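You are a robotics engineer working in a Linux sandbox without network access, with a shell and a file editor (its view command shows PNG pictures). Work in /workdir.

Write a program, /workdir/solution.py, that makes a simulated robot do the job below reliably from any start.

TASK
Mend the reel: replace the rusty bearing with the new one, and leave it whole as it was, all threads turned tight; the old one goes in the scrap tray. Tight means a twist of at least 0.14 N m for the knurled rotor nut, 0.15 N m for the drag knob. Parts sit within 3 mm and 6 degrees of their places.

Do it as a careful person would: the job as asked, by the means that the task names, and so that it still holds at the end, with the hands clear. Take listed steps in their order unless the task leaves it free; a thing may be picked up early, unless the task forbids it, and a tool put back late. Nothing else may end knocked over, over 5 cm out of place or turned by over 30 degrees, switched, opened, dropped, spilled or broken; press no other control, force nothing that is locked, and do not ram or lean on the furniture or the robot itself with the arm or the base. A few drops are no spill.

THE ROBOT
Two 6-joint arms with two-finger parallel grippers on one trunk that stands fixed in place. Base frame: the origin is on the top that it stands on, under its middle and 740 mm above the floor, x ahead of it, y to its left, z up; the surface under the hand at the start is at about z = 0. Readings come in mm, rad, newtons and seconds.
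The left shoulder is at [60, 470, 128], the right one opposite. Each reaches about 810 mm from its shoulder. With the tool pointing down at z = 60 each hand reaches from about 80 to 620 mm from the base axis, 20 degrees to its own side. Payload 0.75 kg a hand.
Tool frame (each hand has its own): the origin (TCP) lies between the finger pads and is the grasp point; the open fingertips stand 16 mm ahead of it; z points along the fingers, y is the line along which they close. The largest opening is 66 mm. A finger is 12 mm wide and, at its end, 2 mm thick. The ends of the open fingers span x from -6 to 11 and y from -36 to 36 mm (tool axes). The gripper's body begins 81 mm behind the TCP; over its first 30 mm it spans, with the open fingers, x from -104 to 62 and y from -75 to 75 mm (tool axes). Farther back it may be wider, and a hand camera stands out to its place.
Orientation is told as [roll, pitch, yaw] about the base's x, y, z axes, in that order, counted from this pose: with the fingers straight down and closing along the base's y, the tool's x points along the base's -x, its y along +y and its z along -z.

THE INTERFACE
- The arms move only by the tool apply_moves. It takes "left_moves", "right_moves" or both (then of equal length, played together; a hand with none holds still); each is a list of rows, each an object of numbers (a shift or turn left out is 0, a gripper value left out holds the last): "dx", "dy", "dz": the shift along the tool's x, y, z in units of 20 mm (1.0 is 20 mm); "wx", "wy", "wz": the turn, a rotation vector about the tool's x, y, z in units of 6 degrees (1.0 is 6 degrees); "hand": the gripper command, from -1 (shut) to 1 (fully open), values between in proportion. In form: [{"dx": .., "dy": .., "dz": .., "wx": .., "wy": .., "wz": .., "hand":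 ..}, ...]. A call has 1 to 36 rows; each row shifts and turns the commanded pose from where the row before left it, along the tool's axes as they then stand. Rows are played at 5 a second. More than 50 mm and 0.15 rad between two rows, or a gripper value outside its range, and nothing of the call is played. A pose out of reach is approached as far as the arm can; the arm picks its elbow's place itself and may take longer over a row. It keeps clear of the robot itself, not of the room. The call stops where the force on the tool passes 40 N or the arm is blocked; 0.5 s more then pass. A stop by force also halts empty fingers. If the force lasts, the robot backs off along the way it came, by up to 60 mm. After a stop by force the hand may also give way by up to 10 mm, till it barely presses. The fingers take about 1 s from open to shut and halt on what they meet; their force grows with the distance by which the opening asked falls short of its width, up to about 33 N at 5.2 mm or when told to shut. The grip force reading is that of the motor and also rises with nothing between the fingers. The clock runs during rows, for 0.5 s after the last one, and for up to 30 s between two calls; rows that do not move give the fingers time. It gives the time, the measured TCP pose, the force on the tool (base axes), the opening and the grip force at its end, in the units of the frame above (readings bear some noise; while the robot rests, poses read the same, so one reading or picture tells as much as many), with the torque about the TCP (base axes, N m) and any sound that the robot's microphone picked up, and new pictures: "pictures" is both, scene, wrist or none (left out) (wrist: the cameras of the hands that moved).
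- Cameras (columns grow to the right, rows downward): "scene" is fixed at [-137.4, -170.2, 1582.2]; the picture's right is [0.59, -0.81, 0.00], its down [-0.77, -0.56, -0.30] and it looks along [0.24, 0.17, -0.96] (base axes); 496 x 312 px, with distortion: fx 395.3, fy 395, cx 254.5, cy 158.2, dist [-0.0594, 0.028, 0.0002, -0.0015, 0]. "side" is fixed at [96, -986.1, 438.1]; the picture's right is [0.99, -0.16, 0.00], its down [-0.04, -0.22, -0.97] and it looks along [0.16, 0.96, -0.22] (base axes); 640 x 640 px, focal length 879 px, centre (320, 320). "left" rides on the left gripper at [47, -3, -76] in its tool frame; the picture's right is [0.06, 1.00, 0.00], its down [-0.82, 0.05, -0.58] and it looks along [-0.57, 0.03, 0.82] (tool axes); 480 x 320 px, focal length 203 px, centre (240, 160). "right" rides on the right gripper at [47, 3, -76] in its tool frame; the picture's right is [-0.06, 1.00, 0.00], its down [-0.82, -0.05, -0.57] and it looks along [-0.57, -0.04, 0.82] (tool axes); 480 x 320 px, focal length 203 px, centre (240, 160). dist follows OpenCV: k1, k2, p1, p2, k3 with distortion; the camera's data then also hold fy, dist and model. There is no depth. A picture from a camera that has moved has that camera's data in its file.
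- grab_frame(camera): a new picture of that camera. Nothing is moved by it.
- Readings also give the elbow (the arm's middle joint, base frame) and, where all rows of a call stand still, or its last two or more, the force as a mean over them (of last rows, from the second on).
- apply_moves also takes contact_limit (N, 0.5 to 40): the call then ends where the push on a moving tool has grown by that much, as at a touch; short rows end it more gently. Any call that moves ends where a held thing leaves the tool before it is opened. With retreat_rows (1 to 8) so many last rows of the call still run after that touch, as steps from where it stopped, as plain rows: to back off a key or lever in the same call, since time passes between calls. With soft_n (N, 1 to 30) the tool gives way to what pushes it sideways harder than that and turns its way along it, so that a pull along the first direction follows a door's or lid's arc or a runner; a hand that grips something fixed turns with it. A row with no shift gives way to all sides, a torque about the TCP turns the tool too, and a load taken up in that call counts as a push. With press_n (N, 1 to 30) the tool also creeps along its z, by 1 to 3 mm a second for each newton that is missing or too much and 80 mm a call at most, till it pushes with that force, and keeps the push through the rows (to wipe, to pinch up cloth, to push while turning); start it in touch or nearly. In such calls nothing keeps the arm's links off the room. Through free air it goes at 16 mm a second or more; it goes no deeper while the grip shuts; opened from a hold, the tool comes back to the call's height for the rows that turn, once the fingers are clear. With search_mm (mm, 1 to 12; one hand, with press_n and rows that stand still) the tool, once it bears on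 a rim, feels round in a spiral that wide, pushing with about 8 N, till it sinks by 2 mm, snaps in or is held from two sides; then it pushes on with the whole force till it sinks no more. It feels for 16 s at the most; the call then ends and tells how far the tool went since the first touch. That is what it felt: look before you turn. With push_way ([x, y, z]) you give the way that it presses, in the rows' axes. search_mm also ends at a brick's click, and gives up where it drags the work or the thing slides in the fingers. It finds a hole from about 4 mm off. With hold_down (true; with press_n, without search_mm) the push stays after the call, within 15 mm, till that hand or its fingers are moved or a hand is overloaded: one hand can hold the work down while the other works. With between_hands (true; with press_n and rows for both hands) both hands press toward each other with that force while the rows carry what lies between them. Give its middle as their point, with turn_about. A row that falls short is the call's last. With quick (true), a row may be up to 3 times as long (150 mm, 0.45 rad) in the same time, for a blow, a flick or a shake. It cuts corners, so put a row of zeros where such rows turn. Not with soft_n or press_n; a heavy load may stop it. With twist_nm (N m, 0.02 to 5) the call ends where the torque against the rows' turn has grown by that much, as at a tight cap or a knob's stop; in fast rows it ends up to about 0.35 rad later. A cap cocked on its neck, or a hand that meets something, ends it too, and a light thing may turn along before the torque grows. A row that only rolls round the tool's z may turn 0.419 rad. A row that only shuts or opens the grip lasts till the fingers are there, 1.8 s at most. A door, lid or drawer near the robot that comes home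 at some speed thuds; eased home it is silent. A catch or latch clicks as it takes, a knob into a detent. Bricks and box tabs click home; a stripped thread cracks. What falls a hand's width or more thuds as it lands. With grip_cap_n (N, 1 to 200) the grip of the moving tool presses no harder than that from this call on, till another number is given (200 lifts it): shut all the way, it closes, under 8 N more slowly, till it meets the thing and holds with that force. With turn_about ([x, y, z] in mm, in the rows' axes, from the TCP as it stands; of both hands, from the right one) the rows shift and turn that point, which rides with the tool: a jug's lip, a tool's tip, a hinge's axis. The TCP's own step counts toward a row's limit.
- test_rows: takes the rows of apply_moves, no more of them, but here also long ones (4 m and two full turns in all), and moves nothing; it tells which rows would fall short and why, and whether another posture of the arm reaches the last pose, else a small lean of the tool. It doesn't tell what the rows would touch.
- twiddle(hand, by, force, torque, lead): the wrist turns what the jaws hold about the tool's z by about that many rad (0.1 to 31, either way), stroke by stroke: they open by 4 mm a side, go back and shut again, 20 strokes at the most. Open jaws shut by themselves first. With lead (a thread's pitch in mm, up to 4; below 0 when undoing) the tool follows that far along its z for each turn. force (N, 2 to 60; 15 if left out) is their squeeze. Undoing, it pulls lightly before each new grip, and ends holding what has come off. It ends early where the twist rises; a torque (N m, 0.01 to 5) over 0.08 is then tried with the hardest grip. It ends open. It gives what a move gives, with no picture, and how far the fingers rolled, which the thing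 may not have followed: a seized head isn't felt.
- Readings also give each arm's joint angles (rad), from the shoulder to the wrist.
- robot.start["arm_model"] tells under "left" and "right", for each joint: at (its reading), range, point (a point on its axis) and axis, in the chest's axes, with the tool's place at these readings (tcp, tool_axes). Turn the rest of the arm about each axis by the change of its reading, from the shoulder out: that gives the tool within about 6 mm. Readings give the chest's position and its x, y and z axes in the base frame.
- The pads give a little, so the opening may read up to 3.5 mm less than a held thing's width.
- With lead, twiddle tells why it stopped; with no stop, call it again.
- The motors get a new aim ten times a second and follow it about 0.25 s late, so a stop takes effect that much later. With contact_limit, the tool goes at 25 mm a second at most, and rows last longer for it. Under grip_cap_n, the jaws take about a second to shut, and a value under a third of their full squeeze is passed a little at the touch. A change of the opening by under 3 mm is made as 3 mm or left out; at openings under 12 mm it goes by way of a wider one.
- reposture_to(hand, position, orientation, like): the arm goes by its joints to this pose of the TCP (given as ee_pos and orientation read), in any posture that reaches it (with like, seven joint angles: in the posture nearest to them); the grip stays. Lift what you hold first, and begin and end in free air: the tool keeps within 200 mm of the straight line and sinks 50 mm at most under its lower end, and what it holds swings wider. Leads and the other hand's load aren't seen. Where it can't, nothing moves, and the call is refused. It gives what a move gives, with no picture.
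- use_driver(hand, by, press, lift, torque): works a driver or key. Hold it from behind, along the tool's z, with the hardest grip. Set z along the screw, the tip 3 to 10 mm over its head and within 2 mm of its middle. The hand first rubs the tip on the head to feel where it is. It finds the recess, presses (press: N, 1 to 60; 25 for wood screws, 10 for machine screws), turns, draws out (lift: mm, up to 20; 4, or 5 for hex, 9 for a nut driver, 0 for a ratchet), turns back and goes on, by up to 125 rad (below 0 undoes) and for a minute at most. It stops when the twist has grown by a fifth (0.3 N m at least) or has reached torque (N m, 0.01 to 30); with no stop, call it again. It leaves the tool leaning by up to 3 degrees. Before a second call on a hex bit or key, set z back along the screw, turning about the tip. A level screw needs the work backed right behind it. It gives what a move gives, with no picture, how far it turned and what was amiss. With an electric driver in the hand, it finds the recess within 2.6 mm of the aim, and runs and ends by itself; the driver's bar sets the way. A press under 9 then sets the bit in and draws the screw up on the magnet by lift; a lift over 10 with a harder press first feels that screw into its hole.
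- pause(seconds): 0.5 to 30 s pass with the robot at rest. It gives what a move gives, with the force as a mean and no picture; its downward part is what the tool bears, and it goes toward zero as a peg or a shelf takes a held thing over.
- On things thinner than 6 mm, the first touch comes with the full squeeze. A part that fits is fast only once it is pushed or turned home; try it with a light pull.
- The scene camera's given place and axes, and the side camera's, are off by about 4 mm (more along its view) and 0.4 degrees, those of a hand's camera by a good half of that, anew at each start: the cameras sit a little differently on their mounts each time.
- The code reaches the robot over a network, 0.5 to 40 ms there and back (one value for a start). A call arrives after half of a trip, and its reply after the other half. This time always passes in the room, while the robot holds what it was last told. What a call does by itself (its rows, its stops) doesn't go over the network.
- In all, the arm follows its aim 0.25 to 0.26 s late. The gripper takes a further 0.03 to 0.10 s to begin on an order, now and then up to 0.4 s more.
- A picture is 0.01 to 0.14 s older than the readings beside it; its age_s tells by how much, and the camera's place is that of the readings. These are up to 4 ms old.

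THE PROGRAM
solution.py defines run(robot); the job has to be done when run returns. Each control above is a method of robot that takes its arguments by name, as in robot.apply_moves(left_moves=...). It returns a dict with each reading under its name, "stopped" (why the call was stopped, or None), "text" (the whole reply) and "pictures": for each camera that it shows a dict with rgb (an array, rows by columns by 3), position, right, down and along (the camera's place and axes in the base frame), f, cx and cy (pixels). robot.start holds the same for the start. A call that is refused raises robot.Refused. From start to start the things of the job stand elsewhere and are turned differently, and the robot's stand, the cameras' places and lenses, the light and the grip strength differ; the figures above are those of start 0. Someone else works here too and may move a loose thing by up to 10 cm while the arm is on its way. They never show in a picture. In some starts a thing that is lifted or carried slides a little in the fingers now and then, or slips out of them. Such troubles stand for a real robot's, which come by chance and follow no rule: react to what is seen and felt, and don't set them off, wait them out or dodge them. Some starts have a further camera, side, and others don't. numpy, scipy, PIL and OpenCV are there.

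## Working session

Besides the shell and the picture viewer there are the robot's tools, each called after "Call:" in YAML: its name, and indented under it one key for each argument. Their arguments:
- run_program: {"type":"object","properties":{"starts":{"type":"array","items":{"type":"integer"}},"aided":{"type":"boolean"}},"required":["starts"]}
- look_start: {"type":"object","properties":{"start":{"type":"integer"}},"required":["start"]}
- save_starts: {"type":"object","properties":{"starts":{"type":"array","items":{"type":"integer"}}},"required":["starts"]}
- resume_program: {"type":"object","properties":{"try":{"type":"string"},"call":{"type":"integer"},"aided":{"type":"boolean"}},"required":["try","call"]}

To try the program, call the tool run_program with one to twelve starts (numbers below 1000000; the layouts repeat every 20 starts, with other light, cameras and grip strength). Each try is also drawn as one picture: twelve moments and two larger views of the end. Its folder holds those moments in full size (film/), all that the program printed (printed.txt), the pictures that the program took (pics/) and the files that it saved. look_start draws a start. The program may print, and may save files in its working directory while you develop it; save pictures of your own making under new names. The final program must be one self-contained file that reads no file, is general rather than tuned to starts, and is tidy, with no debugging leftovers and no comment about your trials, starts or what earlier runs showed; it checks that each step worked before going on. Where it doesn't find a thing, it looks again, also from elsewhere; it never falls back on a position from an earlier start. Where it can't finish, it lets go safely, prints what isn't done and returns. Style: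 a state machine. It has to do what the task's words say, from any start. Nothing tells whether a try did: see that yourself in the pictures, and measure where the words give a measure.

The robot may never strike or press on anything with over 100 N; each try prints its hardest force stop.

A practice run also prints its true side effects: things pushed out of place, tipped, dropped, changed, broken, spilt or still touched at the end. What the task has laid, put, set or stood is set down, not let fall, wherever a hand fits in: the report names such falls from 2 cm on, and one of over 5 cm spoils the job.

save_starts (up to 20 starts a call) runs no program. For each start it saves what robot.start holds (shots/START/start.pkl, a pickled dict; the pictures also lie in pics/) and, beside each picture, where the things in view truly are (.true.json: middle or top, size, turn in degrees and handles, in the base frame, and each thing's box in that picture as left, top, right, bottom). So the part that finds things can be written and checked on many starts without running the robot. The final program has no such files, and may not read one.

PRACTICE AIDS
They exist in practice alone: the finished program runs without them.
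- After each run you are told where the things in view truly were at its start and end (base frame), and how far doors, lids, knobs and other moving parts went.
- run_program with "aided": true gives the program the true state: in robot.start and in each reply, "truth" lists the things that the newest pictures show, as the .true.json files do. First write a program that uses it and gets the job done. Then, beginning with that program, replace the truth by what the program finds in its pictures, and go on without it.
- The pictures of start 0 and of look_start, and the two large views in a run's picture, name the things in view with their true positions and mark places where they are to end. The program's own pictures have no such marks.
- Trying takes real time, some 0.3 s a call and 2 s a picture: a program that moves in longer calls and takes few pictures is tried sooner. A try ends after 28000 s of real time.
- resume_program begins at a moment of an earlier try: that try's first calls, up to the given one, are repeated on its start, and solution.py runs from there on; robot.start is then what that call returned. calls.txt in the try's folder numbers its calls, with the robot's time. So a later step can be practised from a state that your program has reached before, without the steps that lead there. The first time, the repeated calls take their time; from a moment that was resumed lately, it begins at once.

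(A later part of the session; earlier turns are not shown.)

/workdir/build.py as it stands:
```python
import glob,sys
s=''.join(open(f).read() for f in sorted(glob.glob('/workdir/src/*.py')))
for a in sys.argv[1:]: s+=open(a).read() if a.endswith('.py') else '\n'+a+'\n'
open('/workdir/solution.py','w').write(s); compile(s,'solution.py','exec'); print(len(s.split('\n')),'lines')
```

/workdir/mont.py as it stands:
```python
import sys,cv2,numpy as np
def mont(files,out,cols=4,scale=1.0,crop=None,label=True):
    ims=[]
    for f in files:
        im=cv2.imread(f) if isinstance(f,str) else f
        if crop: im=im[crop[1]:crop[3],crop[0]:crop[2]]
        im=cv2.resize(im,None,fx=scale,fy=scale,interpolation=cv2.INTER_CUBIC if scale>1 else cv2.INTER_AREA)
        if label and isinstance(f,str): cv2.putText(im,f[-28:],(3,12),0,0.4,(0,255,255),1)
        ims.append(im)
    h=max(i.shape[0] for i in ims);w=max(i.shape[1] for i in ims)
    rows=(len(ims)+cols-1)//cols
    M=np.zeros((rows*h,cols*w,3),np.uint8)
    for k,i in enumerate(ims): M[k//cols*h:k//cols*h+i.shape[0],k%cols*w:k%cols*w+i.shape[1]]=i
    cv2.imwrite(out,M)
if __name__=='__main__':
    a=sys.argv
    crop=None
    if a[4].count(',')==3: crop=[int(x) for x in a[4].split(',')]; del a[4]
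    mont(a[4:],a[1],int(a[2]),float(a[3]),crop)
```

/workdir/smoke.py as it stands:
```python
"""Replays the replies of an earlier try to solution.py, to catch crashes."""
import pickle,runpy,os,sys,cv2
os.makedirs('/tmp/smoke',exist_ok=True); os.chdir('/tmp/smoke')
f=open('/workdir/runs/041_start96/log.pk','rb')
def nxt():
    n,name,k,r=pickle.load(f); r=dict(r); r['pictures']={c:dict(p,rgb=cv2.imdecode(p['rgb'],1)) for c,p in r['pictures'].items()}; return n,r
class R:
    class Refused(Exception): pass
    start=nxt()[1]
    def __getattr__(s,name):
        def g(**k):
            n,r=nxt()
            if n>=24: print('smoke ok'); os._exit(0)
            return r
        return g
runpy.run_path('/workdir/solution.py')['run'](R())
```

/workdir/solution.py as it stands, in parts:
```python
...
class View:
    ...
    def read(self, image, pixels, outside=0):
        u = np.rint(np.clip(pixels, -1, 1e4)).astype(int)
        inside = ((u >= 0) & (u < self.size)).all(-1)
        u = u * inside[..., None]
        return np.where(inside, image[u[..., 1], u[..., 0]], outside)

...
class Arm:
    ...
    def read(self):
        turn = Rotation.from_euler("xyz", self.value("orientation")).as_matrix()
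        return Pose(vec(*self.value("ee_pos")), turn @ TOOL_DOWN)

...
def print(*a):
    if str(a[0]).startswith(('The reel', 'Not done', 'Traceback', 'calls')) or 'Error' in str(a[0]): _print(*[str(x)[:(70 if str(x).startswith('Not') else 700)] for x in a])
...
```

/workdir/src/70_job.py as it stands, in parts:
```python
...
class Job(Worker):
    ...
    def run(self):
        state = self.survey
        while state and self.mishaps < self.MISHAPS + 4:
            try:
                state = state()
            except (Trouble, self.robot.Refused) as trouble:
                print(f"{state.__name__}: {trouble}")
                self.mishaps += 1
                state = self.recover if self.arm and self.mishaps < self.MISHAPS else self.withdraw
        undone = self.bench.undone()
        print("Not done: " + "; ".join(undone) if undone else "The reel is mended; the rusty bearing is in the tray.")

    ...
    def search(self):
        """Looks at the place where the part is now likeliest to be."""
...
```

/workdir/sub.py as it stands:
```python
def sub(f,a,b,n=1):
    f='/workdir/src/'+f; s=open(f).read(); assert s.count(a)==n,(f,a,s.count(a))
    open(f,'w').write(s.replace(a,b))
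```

```bash
cd /workdir; python build.py; cat src/00_head.py src/35_cal.py; python - <<'E'
import ast,re,collections
s=open('/workdir/solution.py').read(); t=ast.parse(s)
names=collections.Counter(re.findall(r'[A-Za-z_]\w*',s))
defs=set()
for n in ast.walk(t):
    if isinstance(n,(ast.FunctionDef,ast.ClassDef)): defs.add(n.name)
    if isinstance(n,ast.Name) and isinstance(n.ctx,ast.Store): defs.add(n.id)
    if isinstance(n,ast.Attribute) and isinstance(n.ctx,ast.Store): defs.add(n.attr)
    if isinstance(n,ast.arg): defs.add(n.arg)
print('once only:',sorted(d for d in defs if names[d]<2))
for f in ast.walk(t):
    if isinstance(f,ast.FunctionDef):
        st={n.id for n in ast.walk(f) if isinstance(n,ast.Name) and isinstance(n.ctx,ast.Store)}|{a.arg for a in f.args.args}
        ld={n.id for n in ast.walk(f) if isinstance(n,ast.Name) and isinstance(n.ctx,ast.Load)}
        u=st-ld-{'_','self'}
        if u: print(f.name,u)
print(max(map(len,s.split('\n'))), re.findall(r'open\(|truth|pickle|import \w+',s))
E
```

```text
2136 lines
"""Replaces the rusty bearing of a spinning reel and puts the reel together again.

Lengths are in mm, angles in rad, forces in N. Poses are in the base frame.
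"""
import itertools
from dataclasses import dataclass, field

import cv2
import numpy as np
from scipy.spatial.transform import Rotation

DEG = np.pi / 180
UP = np.array([0.0, 0.0, 1.0])
TOOL_DOWN = np.diag([-1.0, 1.0, -1.0])


class Trouble(Exception):
    """A step did not work."""


# ---------------------------------------------------------------- geometry

def vec(*values):
    return np.array(values, float)


def norm(v):
    return np.linalg.norm(v, axis=-1)


def rot(v):
    return cv2.Rodrigues(np.asarray(v, float))[0]


def rotvec(matrix):
    return Rotation.from_matrix(matrix).as_rotvec()


def skew(v):
    return np.cross(np.eye(3), v)


def wrap(angle):
    return (angle + np.pi) % (2 * np.pi) - np.pi


def toward(yaw):
    return vec(np.cos(yaw), np.sin(yaw))


def spread(*sigmas):
    return np.diag(np.square(sigmas))


@dataclass
class Pose:
    p: np.ndarray
    R: np.ndarray = field(default_factory=lambda: np.eye(3))

    def __matmul__(self, other):
        return Pose(self.p + self.R @ other.p, self.R @ other.R)

    def inverse(self):
        return Pose(-self.p @ self.R, self.R.T)

    def apply(self, points):
        return points @ self.R.T + self.p

    def local(self, points):
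        return (points - self.p) @ self.R

    def moved(self, twist):
        """Shifted by twist[:3] and turned about its own origin by twist[3:], in outer axes."""
        return Pose(self.p + twist[:3], rot(twist[3:]) @ self.R)

    def minus(self, other):
        return np.r_[self.p - other.p, rotvec(self.R @ other.R.T)]


def upright(x, y, z=0.0, yaw=0.0):
    return Pose(vec(x, y, z), rot(UP * yaw))


def tool_pose(position, yaw, lean=0.0):
    """Fingers down; a lean above 0 tips the hand's body away from where its camera looks."""
    return Pose(np.array(position, float), rot(UP * yaw) @ rot([0, -lean, 0]) @ TOOL_DOWN)


class Calibration:
    """A Kalman filter for what the readings do not tell: the true poses of a tool and of its camera.

    The state holds the camera's seat (6), the joints' offsets (6), the sag of shoulder and elbow (2),
    a shift of the whole arm (3) and a slow drift of that shift over the table (9).
    """

    STRAY = spread(0.3, 0.3, 0.3, 0.1 * DEG, 0.1 * DEG, 0.1 * DEG)

    def __init__(self, linkage, mount):
        self.linkage, self.mount = linkage, mount
        self.middle = vec(250, 0.25 * linkage.shoulder[1], 200)
        self.reset()

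    def reset(self):
        self.cov = spread(2, 2, 3, *[0.25 * DEG] * 3, *vec(1.2, 0.8, 0.8, 2.5, 1.5, 3, 0.5, 0.5) * DEG,
                          10, 10, 10, *[0.7] * 9)
        self.state = np.zeros(len(self.cov))
        shift = self.effect(tool_pose(self.middle, 0))[:3]
        self.cov = np.linalg.inv(np.linalg.inv(self.cov) + shift.T @ np.linalg.inv(spread(7, 7, 4)) @ shift)

    def effect(self, read):
        """The tool's twist for a change of each state."""
        jacobian = self.linkage.forward(self.linkage.joints(read))[1]
        shift = np.eye(6, 3)
        return np.hstack([np.zeros((6, 6)), jacobian, jacobian[:, 1:3] * jacobian[2, 1:3] / 400, shift,
                          np.kron((read.p - self.middle) / 200, shift)])

    def tool(self, read):
        return read.moved(self.effect(read) @ self.state)

    def reading(self, tool):
        """The pose that is read when the tool truly stands at this one."""
        read = tool
        for _ in range(3):
            read = tool.moved(-self.effect(read) @ self.state)
        return read

    def camera(self, read):
        return self.tool(read) @ Pose(np.zeros(3)).moved(self.state[:6]) @ self.mount

    def sway(self, read, thing, held):
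        """How a thing seems to move in the picture for a change of each state, and the scatter of that."""
        tool = self.tool(read)
        lever = np.eye(6)
        lever[:3, 3:] = -skew(thing.p - tool.p)
        effect = self.effect(read) * (not held)
        effect[:, :6] = np.kron(np.eye(2), tool.R)
        return -lever @ effect, lever @ self.STRAY @ lever.T

    def doubt(self, read, thing, held=False):
        """The covariance of where a thing at a known pose seems to be."""
        sway, stray = self.sway(read, thing, held)
        return sway @ self.cov @ sway.T + 4 * stray

    def learn(self, read, view, found, thing=None):
        """Takes in a fit of a fixed thing whose pose is known, or else of the fingers."""
        relative = view.pose.inverse() @ found.pose
        before, prior = self.state, np.linalg.inv(self.cov)
        for _ in range(3):
            known = thing or self.tool(read)
            sway, stray = self.sway(read, known, thing is None)
            damping = np.linalg.inv(np.eye(6) + found.weight @ stray)
            pull = damping @ (found.weight @ (self.camera(read) @ relative).minus(known) + found.pull)
            self.cov = np.linalg.inv(prior + sway.T @ damping @ found.weight @ sway)
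            self.state = self.state + self.cov @ (sway.T @ pull + prior @ (before - self.state))
once only: ['__add__', '__getitem__', '__matmul__']
channel {'blue'}
rests {'propped'}
120 ['import itertools', 'import dataclass', 'import cv2', 'import numpy', 'import Rotation']
```

```bash
cd /workdir; python - <<'E'
import glob,re,collections
for pre in ('022','023','024','025','031','034','041','043','044'):
    c=collections.Counter(); n=0; w=[]
    for d in sorted(glob.glob(f'runs/{pre}_*/detail.txt')):
        n+=1; st=None; inj=False
        t=open(d).read()
        if 'DROP' in t: inj=True
        for l in t.split('\n'):
            m=re.match(r'#(\d+) t=\d+ (\w+) (.*)',l)
            if m: st=m.groups()
            if 'TROUBLE' in l and ('left the tool' in l or 'left the fingers' in l):
                c[st[2]]+=1
                if st[2]=='rotor': w.append((d.split('/')[1],st[0],st[1],inj))
    print(pre,n,dict(c),w)
E
cat exp/h3.py
```

```text
022 12 {'rotor': 2, 'rusty bearing': 1} [('022_start21', '472', 'slide_on', False), ('022_start29', '250', 'lift_off', False)]
023 12 {} []
024 12 {'rusty bearing': 1} []
025 12 {'drag knob': 1} []
031 12 {'drag pack': 1, 'spool': 2, 'rotor': 1} [('031_start71', '447', 'pick_up', False)]
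034 12 {'drag pack': 1, 'rotor nut': 1} []
041 12 {'spool': 3, 'rusty bearing': 1} []
043 12 {'spool': 1, 'rusty bearing': 1, 'rotor nut': 1, 'new bearing': 2} []
044 12 {'drag pack': 1, 'spool': 3, 'drag knob': 1, 'rusty bearing': 2} []
_rng=np.random.default_rng(int(_time.time()*1000)%100000+_os.getpid())
_NAMES=['rotor']*7+['rotor nut']*2+['spool']*1+['drag knob']*1+['rusty bearing']+['drag pack']
_T=str(_rng.choice(_NAMES)); _n=[0]; _N=9; _TMAX=1500
Job.PATIENCE=80; Job.MISHAPS=60
def _true(job,name):
    N={'rotor':'reel rotor','spool':'loaded spool','rotor nut':'knurled rotor nut'}.get(name,name)
    t=job.robot.truth.get(N); return t and {k:t[k] for k in ('centre','yaw','tilt','n')}
_deliver=Job.deliver; _choose=Job.choose
def _dl(job):
    a=job.arm; part=job.part
    if part.name!=_T or abs(job.tilt_in_hand())>5*DEG or a is not job.main: return _deliver(job)
    _force[0]=_rng.random()<.4
    if _n[0]: _say('REGAINED',job.robot.n,_T); part.handled=0
    if _n[0]>=_N or job.robot.last['t']>_TMAX: return job.withdraw
    _n[0]+=1; b=job.bench; pts=np.vstack([hand_points(a.width),job.held.apply(part.corners())])
    for _ in range(50):
        d=toward(_rng.uniform(60,250)*DEG); r=_rng.uniform(15,170); z=_rng.uniform(70,150) if r>110 else _rng.uniform(150,215) if r>70 else 212
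        yaw=job.yaw_for_reel() if part.keyed else job.yaw
        g=job.station_for(vec(*b.reel.p[:2]+r*d,z),yaw); g[4]+=part.keyed*_rng.uniform(-.7,.7); s=_rng.choice([-1,1]); g0=g+vec(*s*30*d,0,0,0); g1=g-vec(*s*20*d,0,0,0)
        if clearance(a,along([g0,g1],8),pts,b.solids()).min()>12: break
    job.travel(g0); send=a.send
    def s2(rows,**o):
        rows=[dict(r) for r in rows]; rows[0]['hand']=min((a.width+5)/33-1,1); del a.send; return send(rows,**o)
    a.send=s2; a.glide(g1); _say('DROP',job.robot.n,part.name,job.foot()); raise Trouble('injected')
_dl.__name__='deliver'; Job.deliver=_dl
def _ch(job):
    p=[p for p in job.bench.parts if p.name==_T][0]
    if _n[0] and not any(q.place=='lost' for q in job.bench.parts):
        job.part=p; p.handled+=1
        if p.handled>12: return job.withdraw
        if p.place=='shaft': _say('FOUND on shaft',p.pose.p); p.over; return job.reach_round
        job.bench.put(p,'table'); return job.pick_up
    return _choose(job)
_ch.__name__='choose'; Job.choose=_ch
_ins=Job.inspect
def _in2(job):
    r=_ins(job)
    if job.part.place=='table': _say('FOUND',job.part.name,job.part.middle(job.part.pose),'tilt %.0f'%(np.arccos(np.clip(job.part.pose.R[2,2],-1,1))/DEG),'true',_true(job,job.part.name))
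    return r
_in2.__name__='inspect'; Job.inspect=_in2
_wd=Job.withdraw
def _wd2(job):
    _say('FOUND at last', _T, _true(job,_T)); return _wd(job)
_wd2.__name__='withdraw'; Job.withdraw=_wd2
_cmp=Chart.compare
def _cmp2(ch,a,b):
    h=ch.hope.copy(); _cmp(ch,a,b); d=(ch.hope-h)/300+.1; out=[]
    for _ in range(5):
        i=np.unravel_index(d.argmax(),d.shape)
        if d[i]>.1001: out.append((ch.points[i][:2].round(),round(float(d[i]),2))); d[ch.near(ch.points[i],40)]=0
    _say('  changes',out); _pk.dump((a.rgb,a.blind,b.rgb,b.blind),open('cmp%d.pk'%_J[0].robot.n,'wb'))
Chart.compare=_cmp2

_force=[False]; _pg=Worker.plan_grasp
def _pg2(job):
    r=_pg(job)
    if _force[0]: _force[0]=False; return r[0],r[1],0
    return r
Worker.plan_grasp=_pg2
```

```bash
cd /workdir; python - <<'E'
from sub import sub
sub('70_job.py','except (Trouble, self.robot.Refused) as trouble:','except (Trouble, ValueError, self.robot.Refused) as trouble:')
E
python build.py && python -u smoke.py 2>&1 | tail -2; cp -r src old/src_045; cp solution.py old/solution_045.py
```

```text
2136 lines
smoke ok
```

Call:
run_program:
  starts: [131,132,133,134,135,136,137,138,139,140,141,142]

```text
start 131: the program ran to its end; ended at 1099 s after 833 calls; force stops 0; side effects: none; picture: runs/045_start131/film.png
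truly, at the start (base frame, mm): new bearing middle [276.0, 21.0, 8.0], turned 148.0 degrees; reel rotor middle [300.0, 84.0, 120.0], turned -90.0 degrees; loaded spool middle [300.0, 100.0, 149.0], turned -90.0 degrees; drag pack middle [300.0, 100.0, 178.0], turned -90.0 degrees; drag knob middle [300.0, 100.0, 198.0], turned -90.0 degrees; scrap tray inside top [192.0, -187.0, 4.0], turned -104.0 degrees; scrap tray middle [192.0, -187.0, 15.0], turned -104.0 degrees
truly, at the end (base frame, mm): new bearing middle [300.0, 100.0, 103.0], turned 82.0 degrees; reel rotor middle [300.0, 84.0, 120.0], turned -89.0 degrees; loaded spool middle [299.0, 100.0, 149.0], turned -90.0 degrees; drag pack middle [299.0, 100.0, 178.0], turned -90.0 degrees; drag knob middle [300.0, 100.0, 198.0], turned 61.0 degrees; rusty bearing middle [191.0, -186.0, 12.0], turned -104.0 degrees; scrap tray inside top [192.0, -187.0, 4.0], turned -104.0 degrees; leaflet middle [462.0, 502.0, 133.0], turned -109.0 degrees; scrap tray middle [192.0, -187.0, 15.0], turned -104.0 degrees
The reel is mended; the rusty bearing is in the tray.

start 132: the program ran to its end; ended at 1044 s after 789 calls; force stops 0; side effects: none; picture: runs/045_start132/film.png
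truly, at the start (base frame, mm): new bearing middle [296.0, -81.0, 8.0], turned -92.0 degrees; reel rotor middle [250.0, 134.0, 120.0], turned -90.0 degrees; loaded spool middle [250.0, 150.0, 149.0], turned -90.0 degrees; drag pack middle [250.0, 150.0, 178.0], turned -90.0 degrees; drag knob middle [250.0, 150.0, 198.0], turned -90.0 degrees; scrap tray inside top [215.0, -202.0, 4.0], turned 48.0 degrees; scrap tray middle [215.0, -202.0, 15.0], turned 48.0 degrees
truly, at the end (base frame, mm): new bearing middle [250.0, 150.0, 103.0], turned -101.0 degrees; reel rotor middle [250.0, 134.0, 120.0], turned -89.0 degrees; loaded spool middle [250.0, 150.0, 149.0], turned -89.0 degrees; drag pack middle [250.0, 150.0, 178.0], turned -92.0 degrees; drag knob middle [250.0, 150.0, 198.0], turned 58.0 degrees; rusty bearing middle [213.0, -204.0, 12.0], turned -84.0 degrees; scrap tray inside top [215.0, -202.0, 4.0], turned 48.0 degrees; leaflet middle [478.0, 514.0, 133.0], turned -75.0 degrees; scrap tray middle [215.0, -202.0, 15.0], turned 48.0 degrees
The reel is mended; the rusty bearing is in the tray.

start 133: the program ran to its end; ended at 1085 s after 822 calls; force stops 0; side effects: none; picture: runs/045_start133/film.png
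truly, at the start (base frame, mm): new bearing middle [290.0, -113.0, 8.0], turned -60.0 degrees; reel rotor middle [300.0, 34.0, 120.0], turned -90.0 degrees; loaded spool middle [300.0, 50.0, 149.0], turned -90.0 degrees; drag pack middle [300.0, 50.0, 178.0], turned -90.0 degrees; drag knob middle [300.0, 50.0, 198.0], turned -90.0 degrees; scrap tray inside top [160.0, -13.0, 4.0], turned 48.0 degrees; leaflet middle [524.0, 418.0, 133.0], turned -102.0 degrees; scrap tray middle [160.0, -13.0, 15.0], turned 48.0 degrees
truly, at the end (base frame, mm): new bearing middle [301.0, 50.0, 103.0], turned -59.0 degrees; reel rotor middle [300.0, 33.0, 120.0], turned -90.0 degrees; loaded spool middle [301.0, 50.0, 149.0], turned -75.0 degrees; drag pack middle [301.0, 50.0, 178.0], turned -90.0 degrees; drag knob middle [300.0, 50.0, 198.0], turned 60.0 degrees; rusty bearing middle [160.0, -15.0, 12.0], turned -87.0 degrees; scrap tray inside top [160.0, -13.0, 4.0], turned 48.0 degrees; leaflet middle [524.0, 418.0, 133.0], turned -102.0 degrees
pick_up: the left arm was stopped in row 6 (left hand): the held thing left the tool; the commanded pose is now the measured one
The reel is mended; the rusty bearing is in the tray.

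start 134: the program ran to its end; ended at 1043 s after 798 calls; force stops 0; side effects: none; picture: runs/045_start134/film.png
truly, at the start (base frame, mm): new bearing middle [320.0, 48.0, 8.0], turned 175.0 degrees; reel rotor middle [250.0, 134.0, 120.0], turned -90.0 degrees; loaded spool middle [250.0, 150.0, 149.0], turned -90.0 degrees; drag pack middle [250.0, 150.0, 178.0], turned -90.0 degrees; drag knob middle [250.0, 150.0, 198.0], turned -90.0 degrees; scrap tray inside top [192.0, -126.0, 4.0], turned 70.0 degrees; leaflet middle [506.0, 398.0, 133.0], turned -82.0 degrees
truly, at the end (base frame, mm): new bearing middle [250.0, 150.0, 103.0], turned 135.0 degrees; reel rotor middle [250.0, 134.0, 120.0], turned -90.0 degrees; loaded spool middle [251.0, 150.0, 149.0], turned -91.0 degrees; drag pack middle [251.0, 150.0, 178.0], turned -90.0 degrees; drag knob middle [250.0, 150.0, 198.0], turned 62.0 degrees; rusty bearing middle [191.0, -127.0, 12.0], turned -107.0 degrees; scrap tray inside top [192.0, -126.0, 4.0], turned 70.0 degrees; leaflet middle [506.0, 398.0, 133.0], turned -82.0 degrees
The reel is mended; the rusty bearing is in the tray.

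start 135: the program ran to its end; ended at 1054 s after 817 calls; force stops 0; side effects: none; picture: runs/045_start135/film.png
truly, at the start (base frame, mm): new bearing middle [149.0, -161.0, 8.0], turned 110.0 degrees; reel rotor middle [200.0, 34.0, 120.0], turned -90.0 degrees; loaded spool middle [200.0, 50.0, 149.0], turned -90.0 degrees; drag pack middle [200.0, 50.0, 178.0], turned -90.0 degrees; drag knob middle [200.0, 50.0, 198.0], turned -90.0 degrees; scrap tray inside top [262.0, -155.0, 4.0], turned -106.0 degrees; scrap tray middle [262.0, -155.0, 15.0], turned -106.0 degrees; leaflet middle [461.0, 274.0, 133.0], turned -98.0 degrees
truly, at the end (base frame, mm): new bearing middle [200.0, 49.0, 103.0], turned 32.0 degrees; reel rotor middle [201.0, 34.0, 120.0], turned -88.0 degrees; loaded spool middle [200.0, 49.0, 149.0], turned -90.0 degrees; drag pack middle [200.0, 50.0, 178.0], turned -97.0 degrees; drag knob middle [200.0, 50.0, 198.0], turned 80.0 degrees; rusty bearing middle [264.0, -154.0, 12.0], turned -90.0 degrees; scrap tray inside top [262.0, -154.0, 4.0], turned -106.0 degrees; leaflet middle [461.0, 274.0, 133.0], turned -98.0 degrees
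The reel is mended; the rusty bearing is in the tray.

start 136: the program ran to its end; ended at 1064 s after 811 calls; force stops 0; side effects: none; picture: runs/045_start136/film.png
truly, at the start (base frame, mm): new bearing middle [196.0, 23.0, 8.0], turned 100.0 degrees; reel rotor middle [250.0, 34.0, 120.0], turned -90.0 degrees; loaded spool middle [250.0, 50.0, 149.0], turned -90.0 degrees; drag pack middle [250.0, 50.0, 178.0], turned -90.0 degrees; drag knob middle [250.0, 50.0, 198.0], turned -90.0 degrees; scrap tray inside top [333.0, -106.0, 4.0], turned 37.0 degrees; leaflet middle [508.0, 271.0, 133.0], turned -73.0 degrees
truly, at the end (base frame, mm): new bearing middle [250.0, 50.0, 103.0], turned 107.0 degrees; reel rotor middle [250.0, 34.0, 120.0], turned -89.0 degrees; loaded spool middle [250.0, 50.0, 149.0], turned -91.0 degrees; drag pack middle [251.0, 49.0, 178.0], turned -90.0 degrees; drag knob middle [250.0, 50.0, 198.0], turned 79.0 degrees; rusty bearing middle [332.0, -106.0, 12.0], turned -128.0 degrees; scrap tray inside top [333.0, -105.0, 4.0], turned 37.0 degrees; leaflet middle [508.0, 271.0, 133.0], turned -73.0 degrees
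The reel is mended; the rusty bearing is in the tray.

start 137: the program ran to its end; ended at 1087 s after 846 calls; force stops 0; side effects: none; picture: runs/045_start137/film.png
truly, at the start (base frame, mm): new bearing middle [314.0, -1.0, 8.0], turned -157.0 degrees; reel rotor middle [200.0, 84.0, 120.0], turned -90.0 degrees; loaded spool middle [200.0, 100.0, 149.0], turned -90.0 degrees; drag pack middle [200.0, 100.0, 178.0], turned -90.0 degrees; drag knob middle [200.0, 100.0, 198.0], turned -90.0 degrees; scrap tray inside top [214.0, -112.0, 4.0], turned 43.0 degrees; leaflet middle [341.0, 388.0, 133.0], turned -86.0 degrees; scrap tray middle [214.0, -112.0, 15.0], turned 43.0 degrees
truly, at the end (base frame, mm): reel rotor middle [201.0, 84.0, 120.0], turned -89.0 degrees; loaded spool middle [200.0, 100.0, 149.0], turned -91.0 degrees; drag pack middle [200.0, 99.0, 178.0], turned -75.0 degrees; drag knob middle [200.0, 100.0, 198.0], turned 46.0 degrees; rusty bearing middle [214.0, -112.0, 12.0], turned -94.0 degrees; scrap tray inside top [214.0, -112.0, 4.0], turned 43.0 degrees; leaflet middle [341.0, 388.0, 133.0], turned -86.0 degrees
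The reel is mended; the rusty bearing is in the tray.

start 138: the program ran to its end; ended at 1052 s after 783 calls; force stops 0; side effects: none; picture: runs/045_start138/film.png
truly, at the start (base frame, mm): new bearing middle [112.0, -101.0, 8.0], turned 161.0 degrees; reel rotor middle [200.0, 134.0, 120.0], turned -90.0 degrees; loaded spool middle [200.0, 150.0, 149.0], turned -90.0 degrees; drag pack middle [200.0, 150.0, 178.0], turned -90.0 degrees; drag knob middle [200.0, 150.0, 198.0], turned -90.0 degrees; scrap tray inside top [289.0, -225.0, 4.0], turned -81.0 degrees; scrap tray middle [289.0, -225.0, 15.0], turned -81.0 degrees
truly, at the end (base frame, mm): new bearing middle [200.0, 150.0, 103.0], turned 153.0 degrees; reel rotor middle [201.0, 134.0, 120.0], turned -88.0 degrees; loaded spool middle [201.0, 150.0, 149.0], turned -90.0 degrees; drag pack middle [201.0, 150.0, 178.0], turned -90.0 degrees; drag knob middle [200.0, 150.0, 198.0], turned 39.0 degrees; rusty bearing middle [290.0, -226.0, 12.0], turned -130.0 degrees; scrap tray inside top [289.0, -225.0, 4.0], turned -81.0 degrees; leaflet middle [367.0, 513.0, 133.0], turned -94.0 degrees; scrap tray middle [289.0, -225.0, 15.0], turned -81.0 degrees
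The reel is mended; the rusty bearing is in the tray.

start 139: the program ran to its end; ended at 1053 s after 787 calls; force stops 0; side effects: none; picture: runs/045_start139/film.png
truly, at the start (base frame, mm): new bearing middle [313.0, 233.0, 8.0], turned -160.0 degrees; reel rotor middle [250.0, 134.0, 120.0], turned -90.0 degrees; loaded spool middle [250.0, 150.0, 149.0], turned -90.0 degrees; drag pack middle [250.0, 150.0, 178.0], turned -90.0 degrees; drag knob middle [250.0, 150.0, 198.0], turned -90.0 degrees; scrap tray inside top [289.0, -118.0, 4.0], turned -163.0 degrees; leaflet middle [487.0, 546.0, 133.0], turned -108.0 degrees
truly, at the end (base frame, mm): new bearing middle [250.0, 150.0, 103.0], turned 106.0 degrees; reel rotor middle [251.0, 134.0, 120.0], turned -88.0 degrees; loaded spool middle [250.0, 150.0, 149.0], turned -134.0 degrees; drag pack middle [251.0, 149.0, 178.0], turned -90.0 degrees; drag knob middle [250.0, 150.0, 198.0], turned 52.0 degrees; rusty bearing middle [288.0, -119.0, 12.0], turned -59.0 degrees; scrap tray inside top [289.0, -118.0, 4.0], turned -163.0 degrees; leaflet middle [487.0, 546.0, 133.0], turned -108.0 degrees
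pick_up: the left arm was stopped in row 5 (left hand): the held thing left the tool; the commanded pose is now the measured one
The reel is mended; the rusty bearing is in the tray.

start 140: the program ran to its end; ended at 1031 s after 794 calls; force stops 0; side effects: none; picture: runs/045_start140/film.png
truly, at the start (base frame, mm): new bearing middle [173.0, -117.0, 8.0], turned -44.0 degrees; reel rotor middle [300.0, 84.0, 120.0], turned -90.0 degrees; loaded spool middle [300.0, 100.0, 149.0], turned -90.0 degrees; drag pack middle [300.0, 100.0, 178.0], turned -90.0 degrees; drag knob middle [300.0, 100.0, 198.0], turned -90.0 degrees; scrap tray inside top [369.0, -74.0, 4.0], turned 19.0 degrees; leaflet middle [543.0, 396.0, 133.0], turned -79.0 degrees
truly, at the end (base frame, mm): new bearing middle [300.0, 100.0, 103.0], turned -68.0 degrees; reel rotor middle [301.0, 84.0, 120.0], turned -87.0 degrees; loaded spool middle [300.0, 100.0, 149.0], turned -93.0 degrees; drag pack middle [300.0, 100.0, 178.0], turned -87.0 degrees; drag knob middle [300.0, 100.0, 198.0], turned 56.0 degrees; rusty bearing middle [370.0, -74.0, 12.0], turned -58.0 degrees; scrap tray inside top [369.0, -73.0, 4.0], turned 19.0 degrees; leaflet middle [543.0, 396.0, 133.0], turned -79.0 degrees
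The reel is mended; the rusty bearing is in the tray.

start 141: the program ran to its end; ended at 1062 s after 813 calls; force stops 0; side effects: none; picture: runs/045_start141/film.png
truly, at the start (base frame, mm): new bearing middle [157.0, -1.0, 8.0], turned 50.0 degrees; reel rotor middle [200.0, 84.0, 120.0], turned -90.0 degrees; loaded spool middle [200.0, 100.0, 149.0], turned -90.0 degrees; drag pack middle [200.0, 100.0, 178.0], turned -90.0 degrees; drag knob middle [200.0, 100.0, 198.0], turned -90.0 degrees; scrap tray inside top [270.0, -110.0, 4.0], turned -69.0 degrees; leaflet middle [369.0, 416.0, 133.0], turned -74.0 degrees
truly, at the end (base frame, mm): new bearing middle [200.0, 100.0, 103.0], turned 15.0 degrees; reel rotor middle [200.0, 84.0, 120.0], turned -89.0 degrees; loaded spool middle [199.0, 99.0, 149.0], turned -90.0 degrees; drag pack middle [200.0, 99.0, 178.0], turned -90.0 degrees; drag knob middle [200.0, 100.0, 198.0], turned 80.0 degrees; rusty bearing middle [272.0, -109.0, 12.0], turned -120.0 degrees; scrap tray inside top [270.0, -110.0, 4.0], turned -69.0 degrees; leaflet middle [369.0, 416.0, 133.0], turned -74.0 degrees
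lift_off: the left arm was stopped in row 1 (left hand): the held thing left the tool; the commanded pose is now the measured one
The reel is mended; the rusty bearing is in the tray.

start 142: the program ran to its end; ended at 1006 s after 765 calls; force stops 0; side effects: none; picture: runs/045_start142/film.png
truly, at the start (base frame, mm): new bearing middle [269.0, -193.0, 8.0], turned -108.0 degrees; reel rotor middle [250.0, 134.0, 120.0], turned -90.0 degrees; loaded spool middle [250.0, 150.0, 149.0], turned -90.0 degrees; drag pack middle [250.0, 150.0, 178.0], turned -90.0 degrees; drag knob middle [250.0, 150.0, 198.0], turned -90.0 degrees; scrap tray inside top [139.0, 27.0, 4.0], turned -152.0 degrees; leaflet middle [468.0, 448.0, 133.0], turned -77.0 degrees; scrap tray middle [139.0, 27.0, 15.0], turned -152.0 degrees
truly, at the end (base frame, mm): new bearing middle [250.0, 150.0, 103.0], turned -130.0 degrees; reel rotor middle [251.0, 134.0, 120.0], turned -88.0 degrees; loaded spool middle [250.0, 151.0, 149.0], turned -91.0 degrees; drag pack middle [251.0, 150.0, 178.0], turned -91.0 degrees; drag knob middle [250.0, 150.0, 198.0], turned 35.0 degrees; rusty bearing middle [139.0, 27.0, 12.0], turned -109.0 degrees; scrap tray inside top [139.0, 27.0, 4.0], turned -152.0 degrees; leaflet middle [468.0, 448.0, 133.0], turned -77.0 degrees
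The reel is mended; the rusty bearing is in the tray.
```

View /workdir/runs/045_start137/film.png

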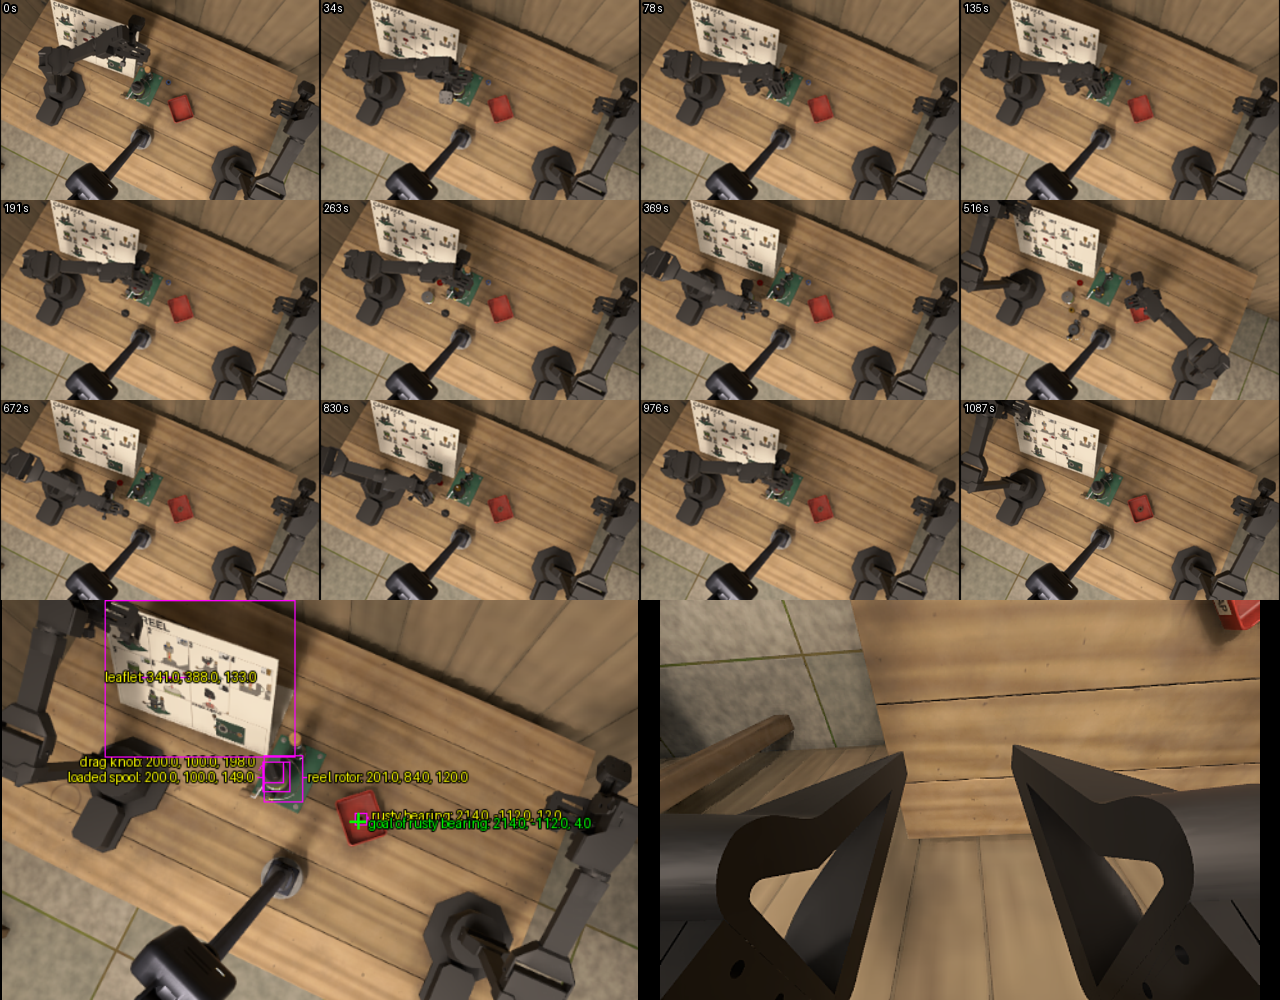

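```bash
cd /workdir; ls runs/045_start137 runs/045_start137/film; ls runs/045_start137/pics | grep png | tr '\n' ' '; cmp solution.py old/solution_045.py && echo same
```

```text
runs/045_start137:
calls.txt
film
film.png
pics
printed.txt
solution.py

runs/045_start137/film:
00_0s.png
01_34s.png
02_78s.png
03_135s.png
04_191s.png
05_263s.png
06_369s.png
07_516s.png
08_672s.png
09_830s.png
10_976s.png
11_1087s.png
000_left.png 000_right.png 000_scene.png 000_side.png 003_scene.png 007_scene.png 012_left.png 015_left.png 019_left.png 022_left.png 024_left.png 027_left.png 030_left.png 099_left.png 102_left.png 115_left.png 119_left.png 135_left.png 137_left.png 150_left.png 158_left.png 188_left.png 190_left.png 203_left.png 208_left.png 276_left.png 279_left.png 291_left.png 294_left.png 323_left.png 326_left.png 337_left.png 341_left.png 370_left.png 373_left.png 385_left.png 389_right.png 392_right.png 394_right.png 396_right.png 399_right.png 401_right.png 409_right.png 412_right.png 414_right.png 425_right.png 429_left.png 432_left.png 450_left.png 452_left.png 498_left.png 502_left.png 504_left.png 515_left.png 517_left.png 567_left.png 570_left.png 573_left.png 586_left.png 588_left.png 700_left.png 704_left.png 706_left.png 718_left.png 720_left.png 757_left.png 760_left.png 762_left.png 763_left.png 766_left.png 769_left.png 772_left.png 774_left.png 787_left.png 789_left.png 811_left.png 814_left.png 816_left.png 829_left.png 833_left.png 898_left.png same
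```

```bash
cd /workdir; python - <<'E'
import cv2,numpy as np
ims=[]
for n in ('341_left','425_right','498_left','567_left','700_left','898_left'):
    im=cv2.imread(f'runs/045_start137/pics/{n}.png')[0:200,120:360]; im=cv2.resize(im,None,fx=2,fy=2,interpolation=cv2.INTER_CUBIC); cv2.putText(im,n,(5,20),0,.7,(0,255,255),2); ims.append(im)
cv2.imwrite('v/a.jpg',np.vstack([np.hstack(ims[:3]),np.hstack(ims[3:])]))
E
python - <<'E'
from dev import *
import re
# twist at the wrist: free turning against the end of tightening, from the logged tries
free=[];end=[]
for d in sorted(glob.glob('runs/04[34]_*/detail.txt')):
    st=None; cur=[]
    for l in open(d):
        m=re.match(r'#\d+ t=\d+ (\w+)',l)
        if m:
            if st=='tighten' and m.group(1)=='let_go': end.append(max(cur[-2:]) if len(cur)<2 else np.mean(cur[-2:]))
            st=m.group(1); cur=[]
        m=re.search(r'turn False .* Tz (\S+)',l)
        if m and st=='screw_on': free.append(float(m.group(1)))
        if m and st=='tighten': cur.append(float(m.group(1)))
print('free',len(free),np.mean(free),np.std(free),'end',len(end),np.min(end),np.mean(end),np.max(end))
E
```

```text
free 336 0.03148809523809524 0.02196154325374626 end 48 0.28500000000000003 0.3042708333333333 0.365
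```

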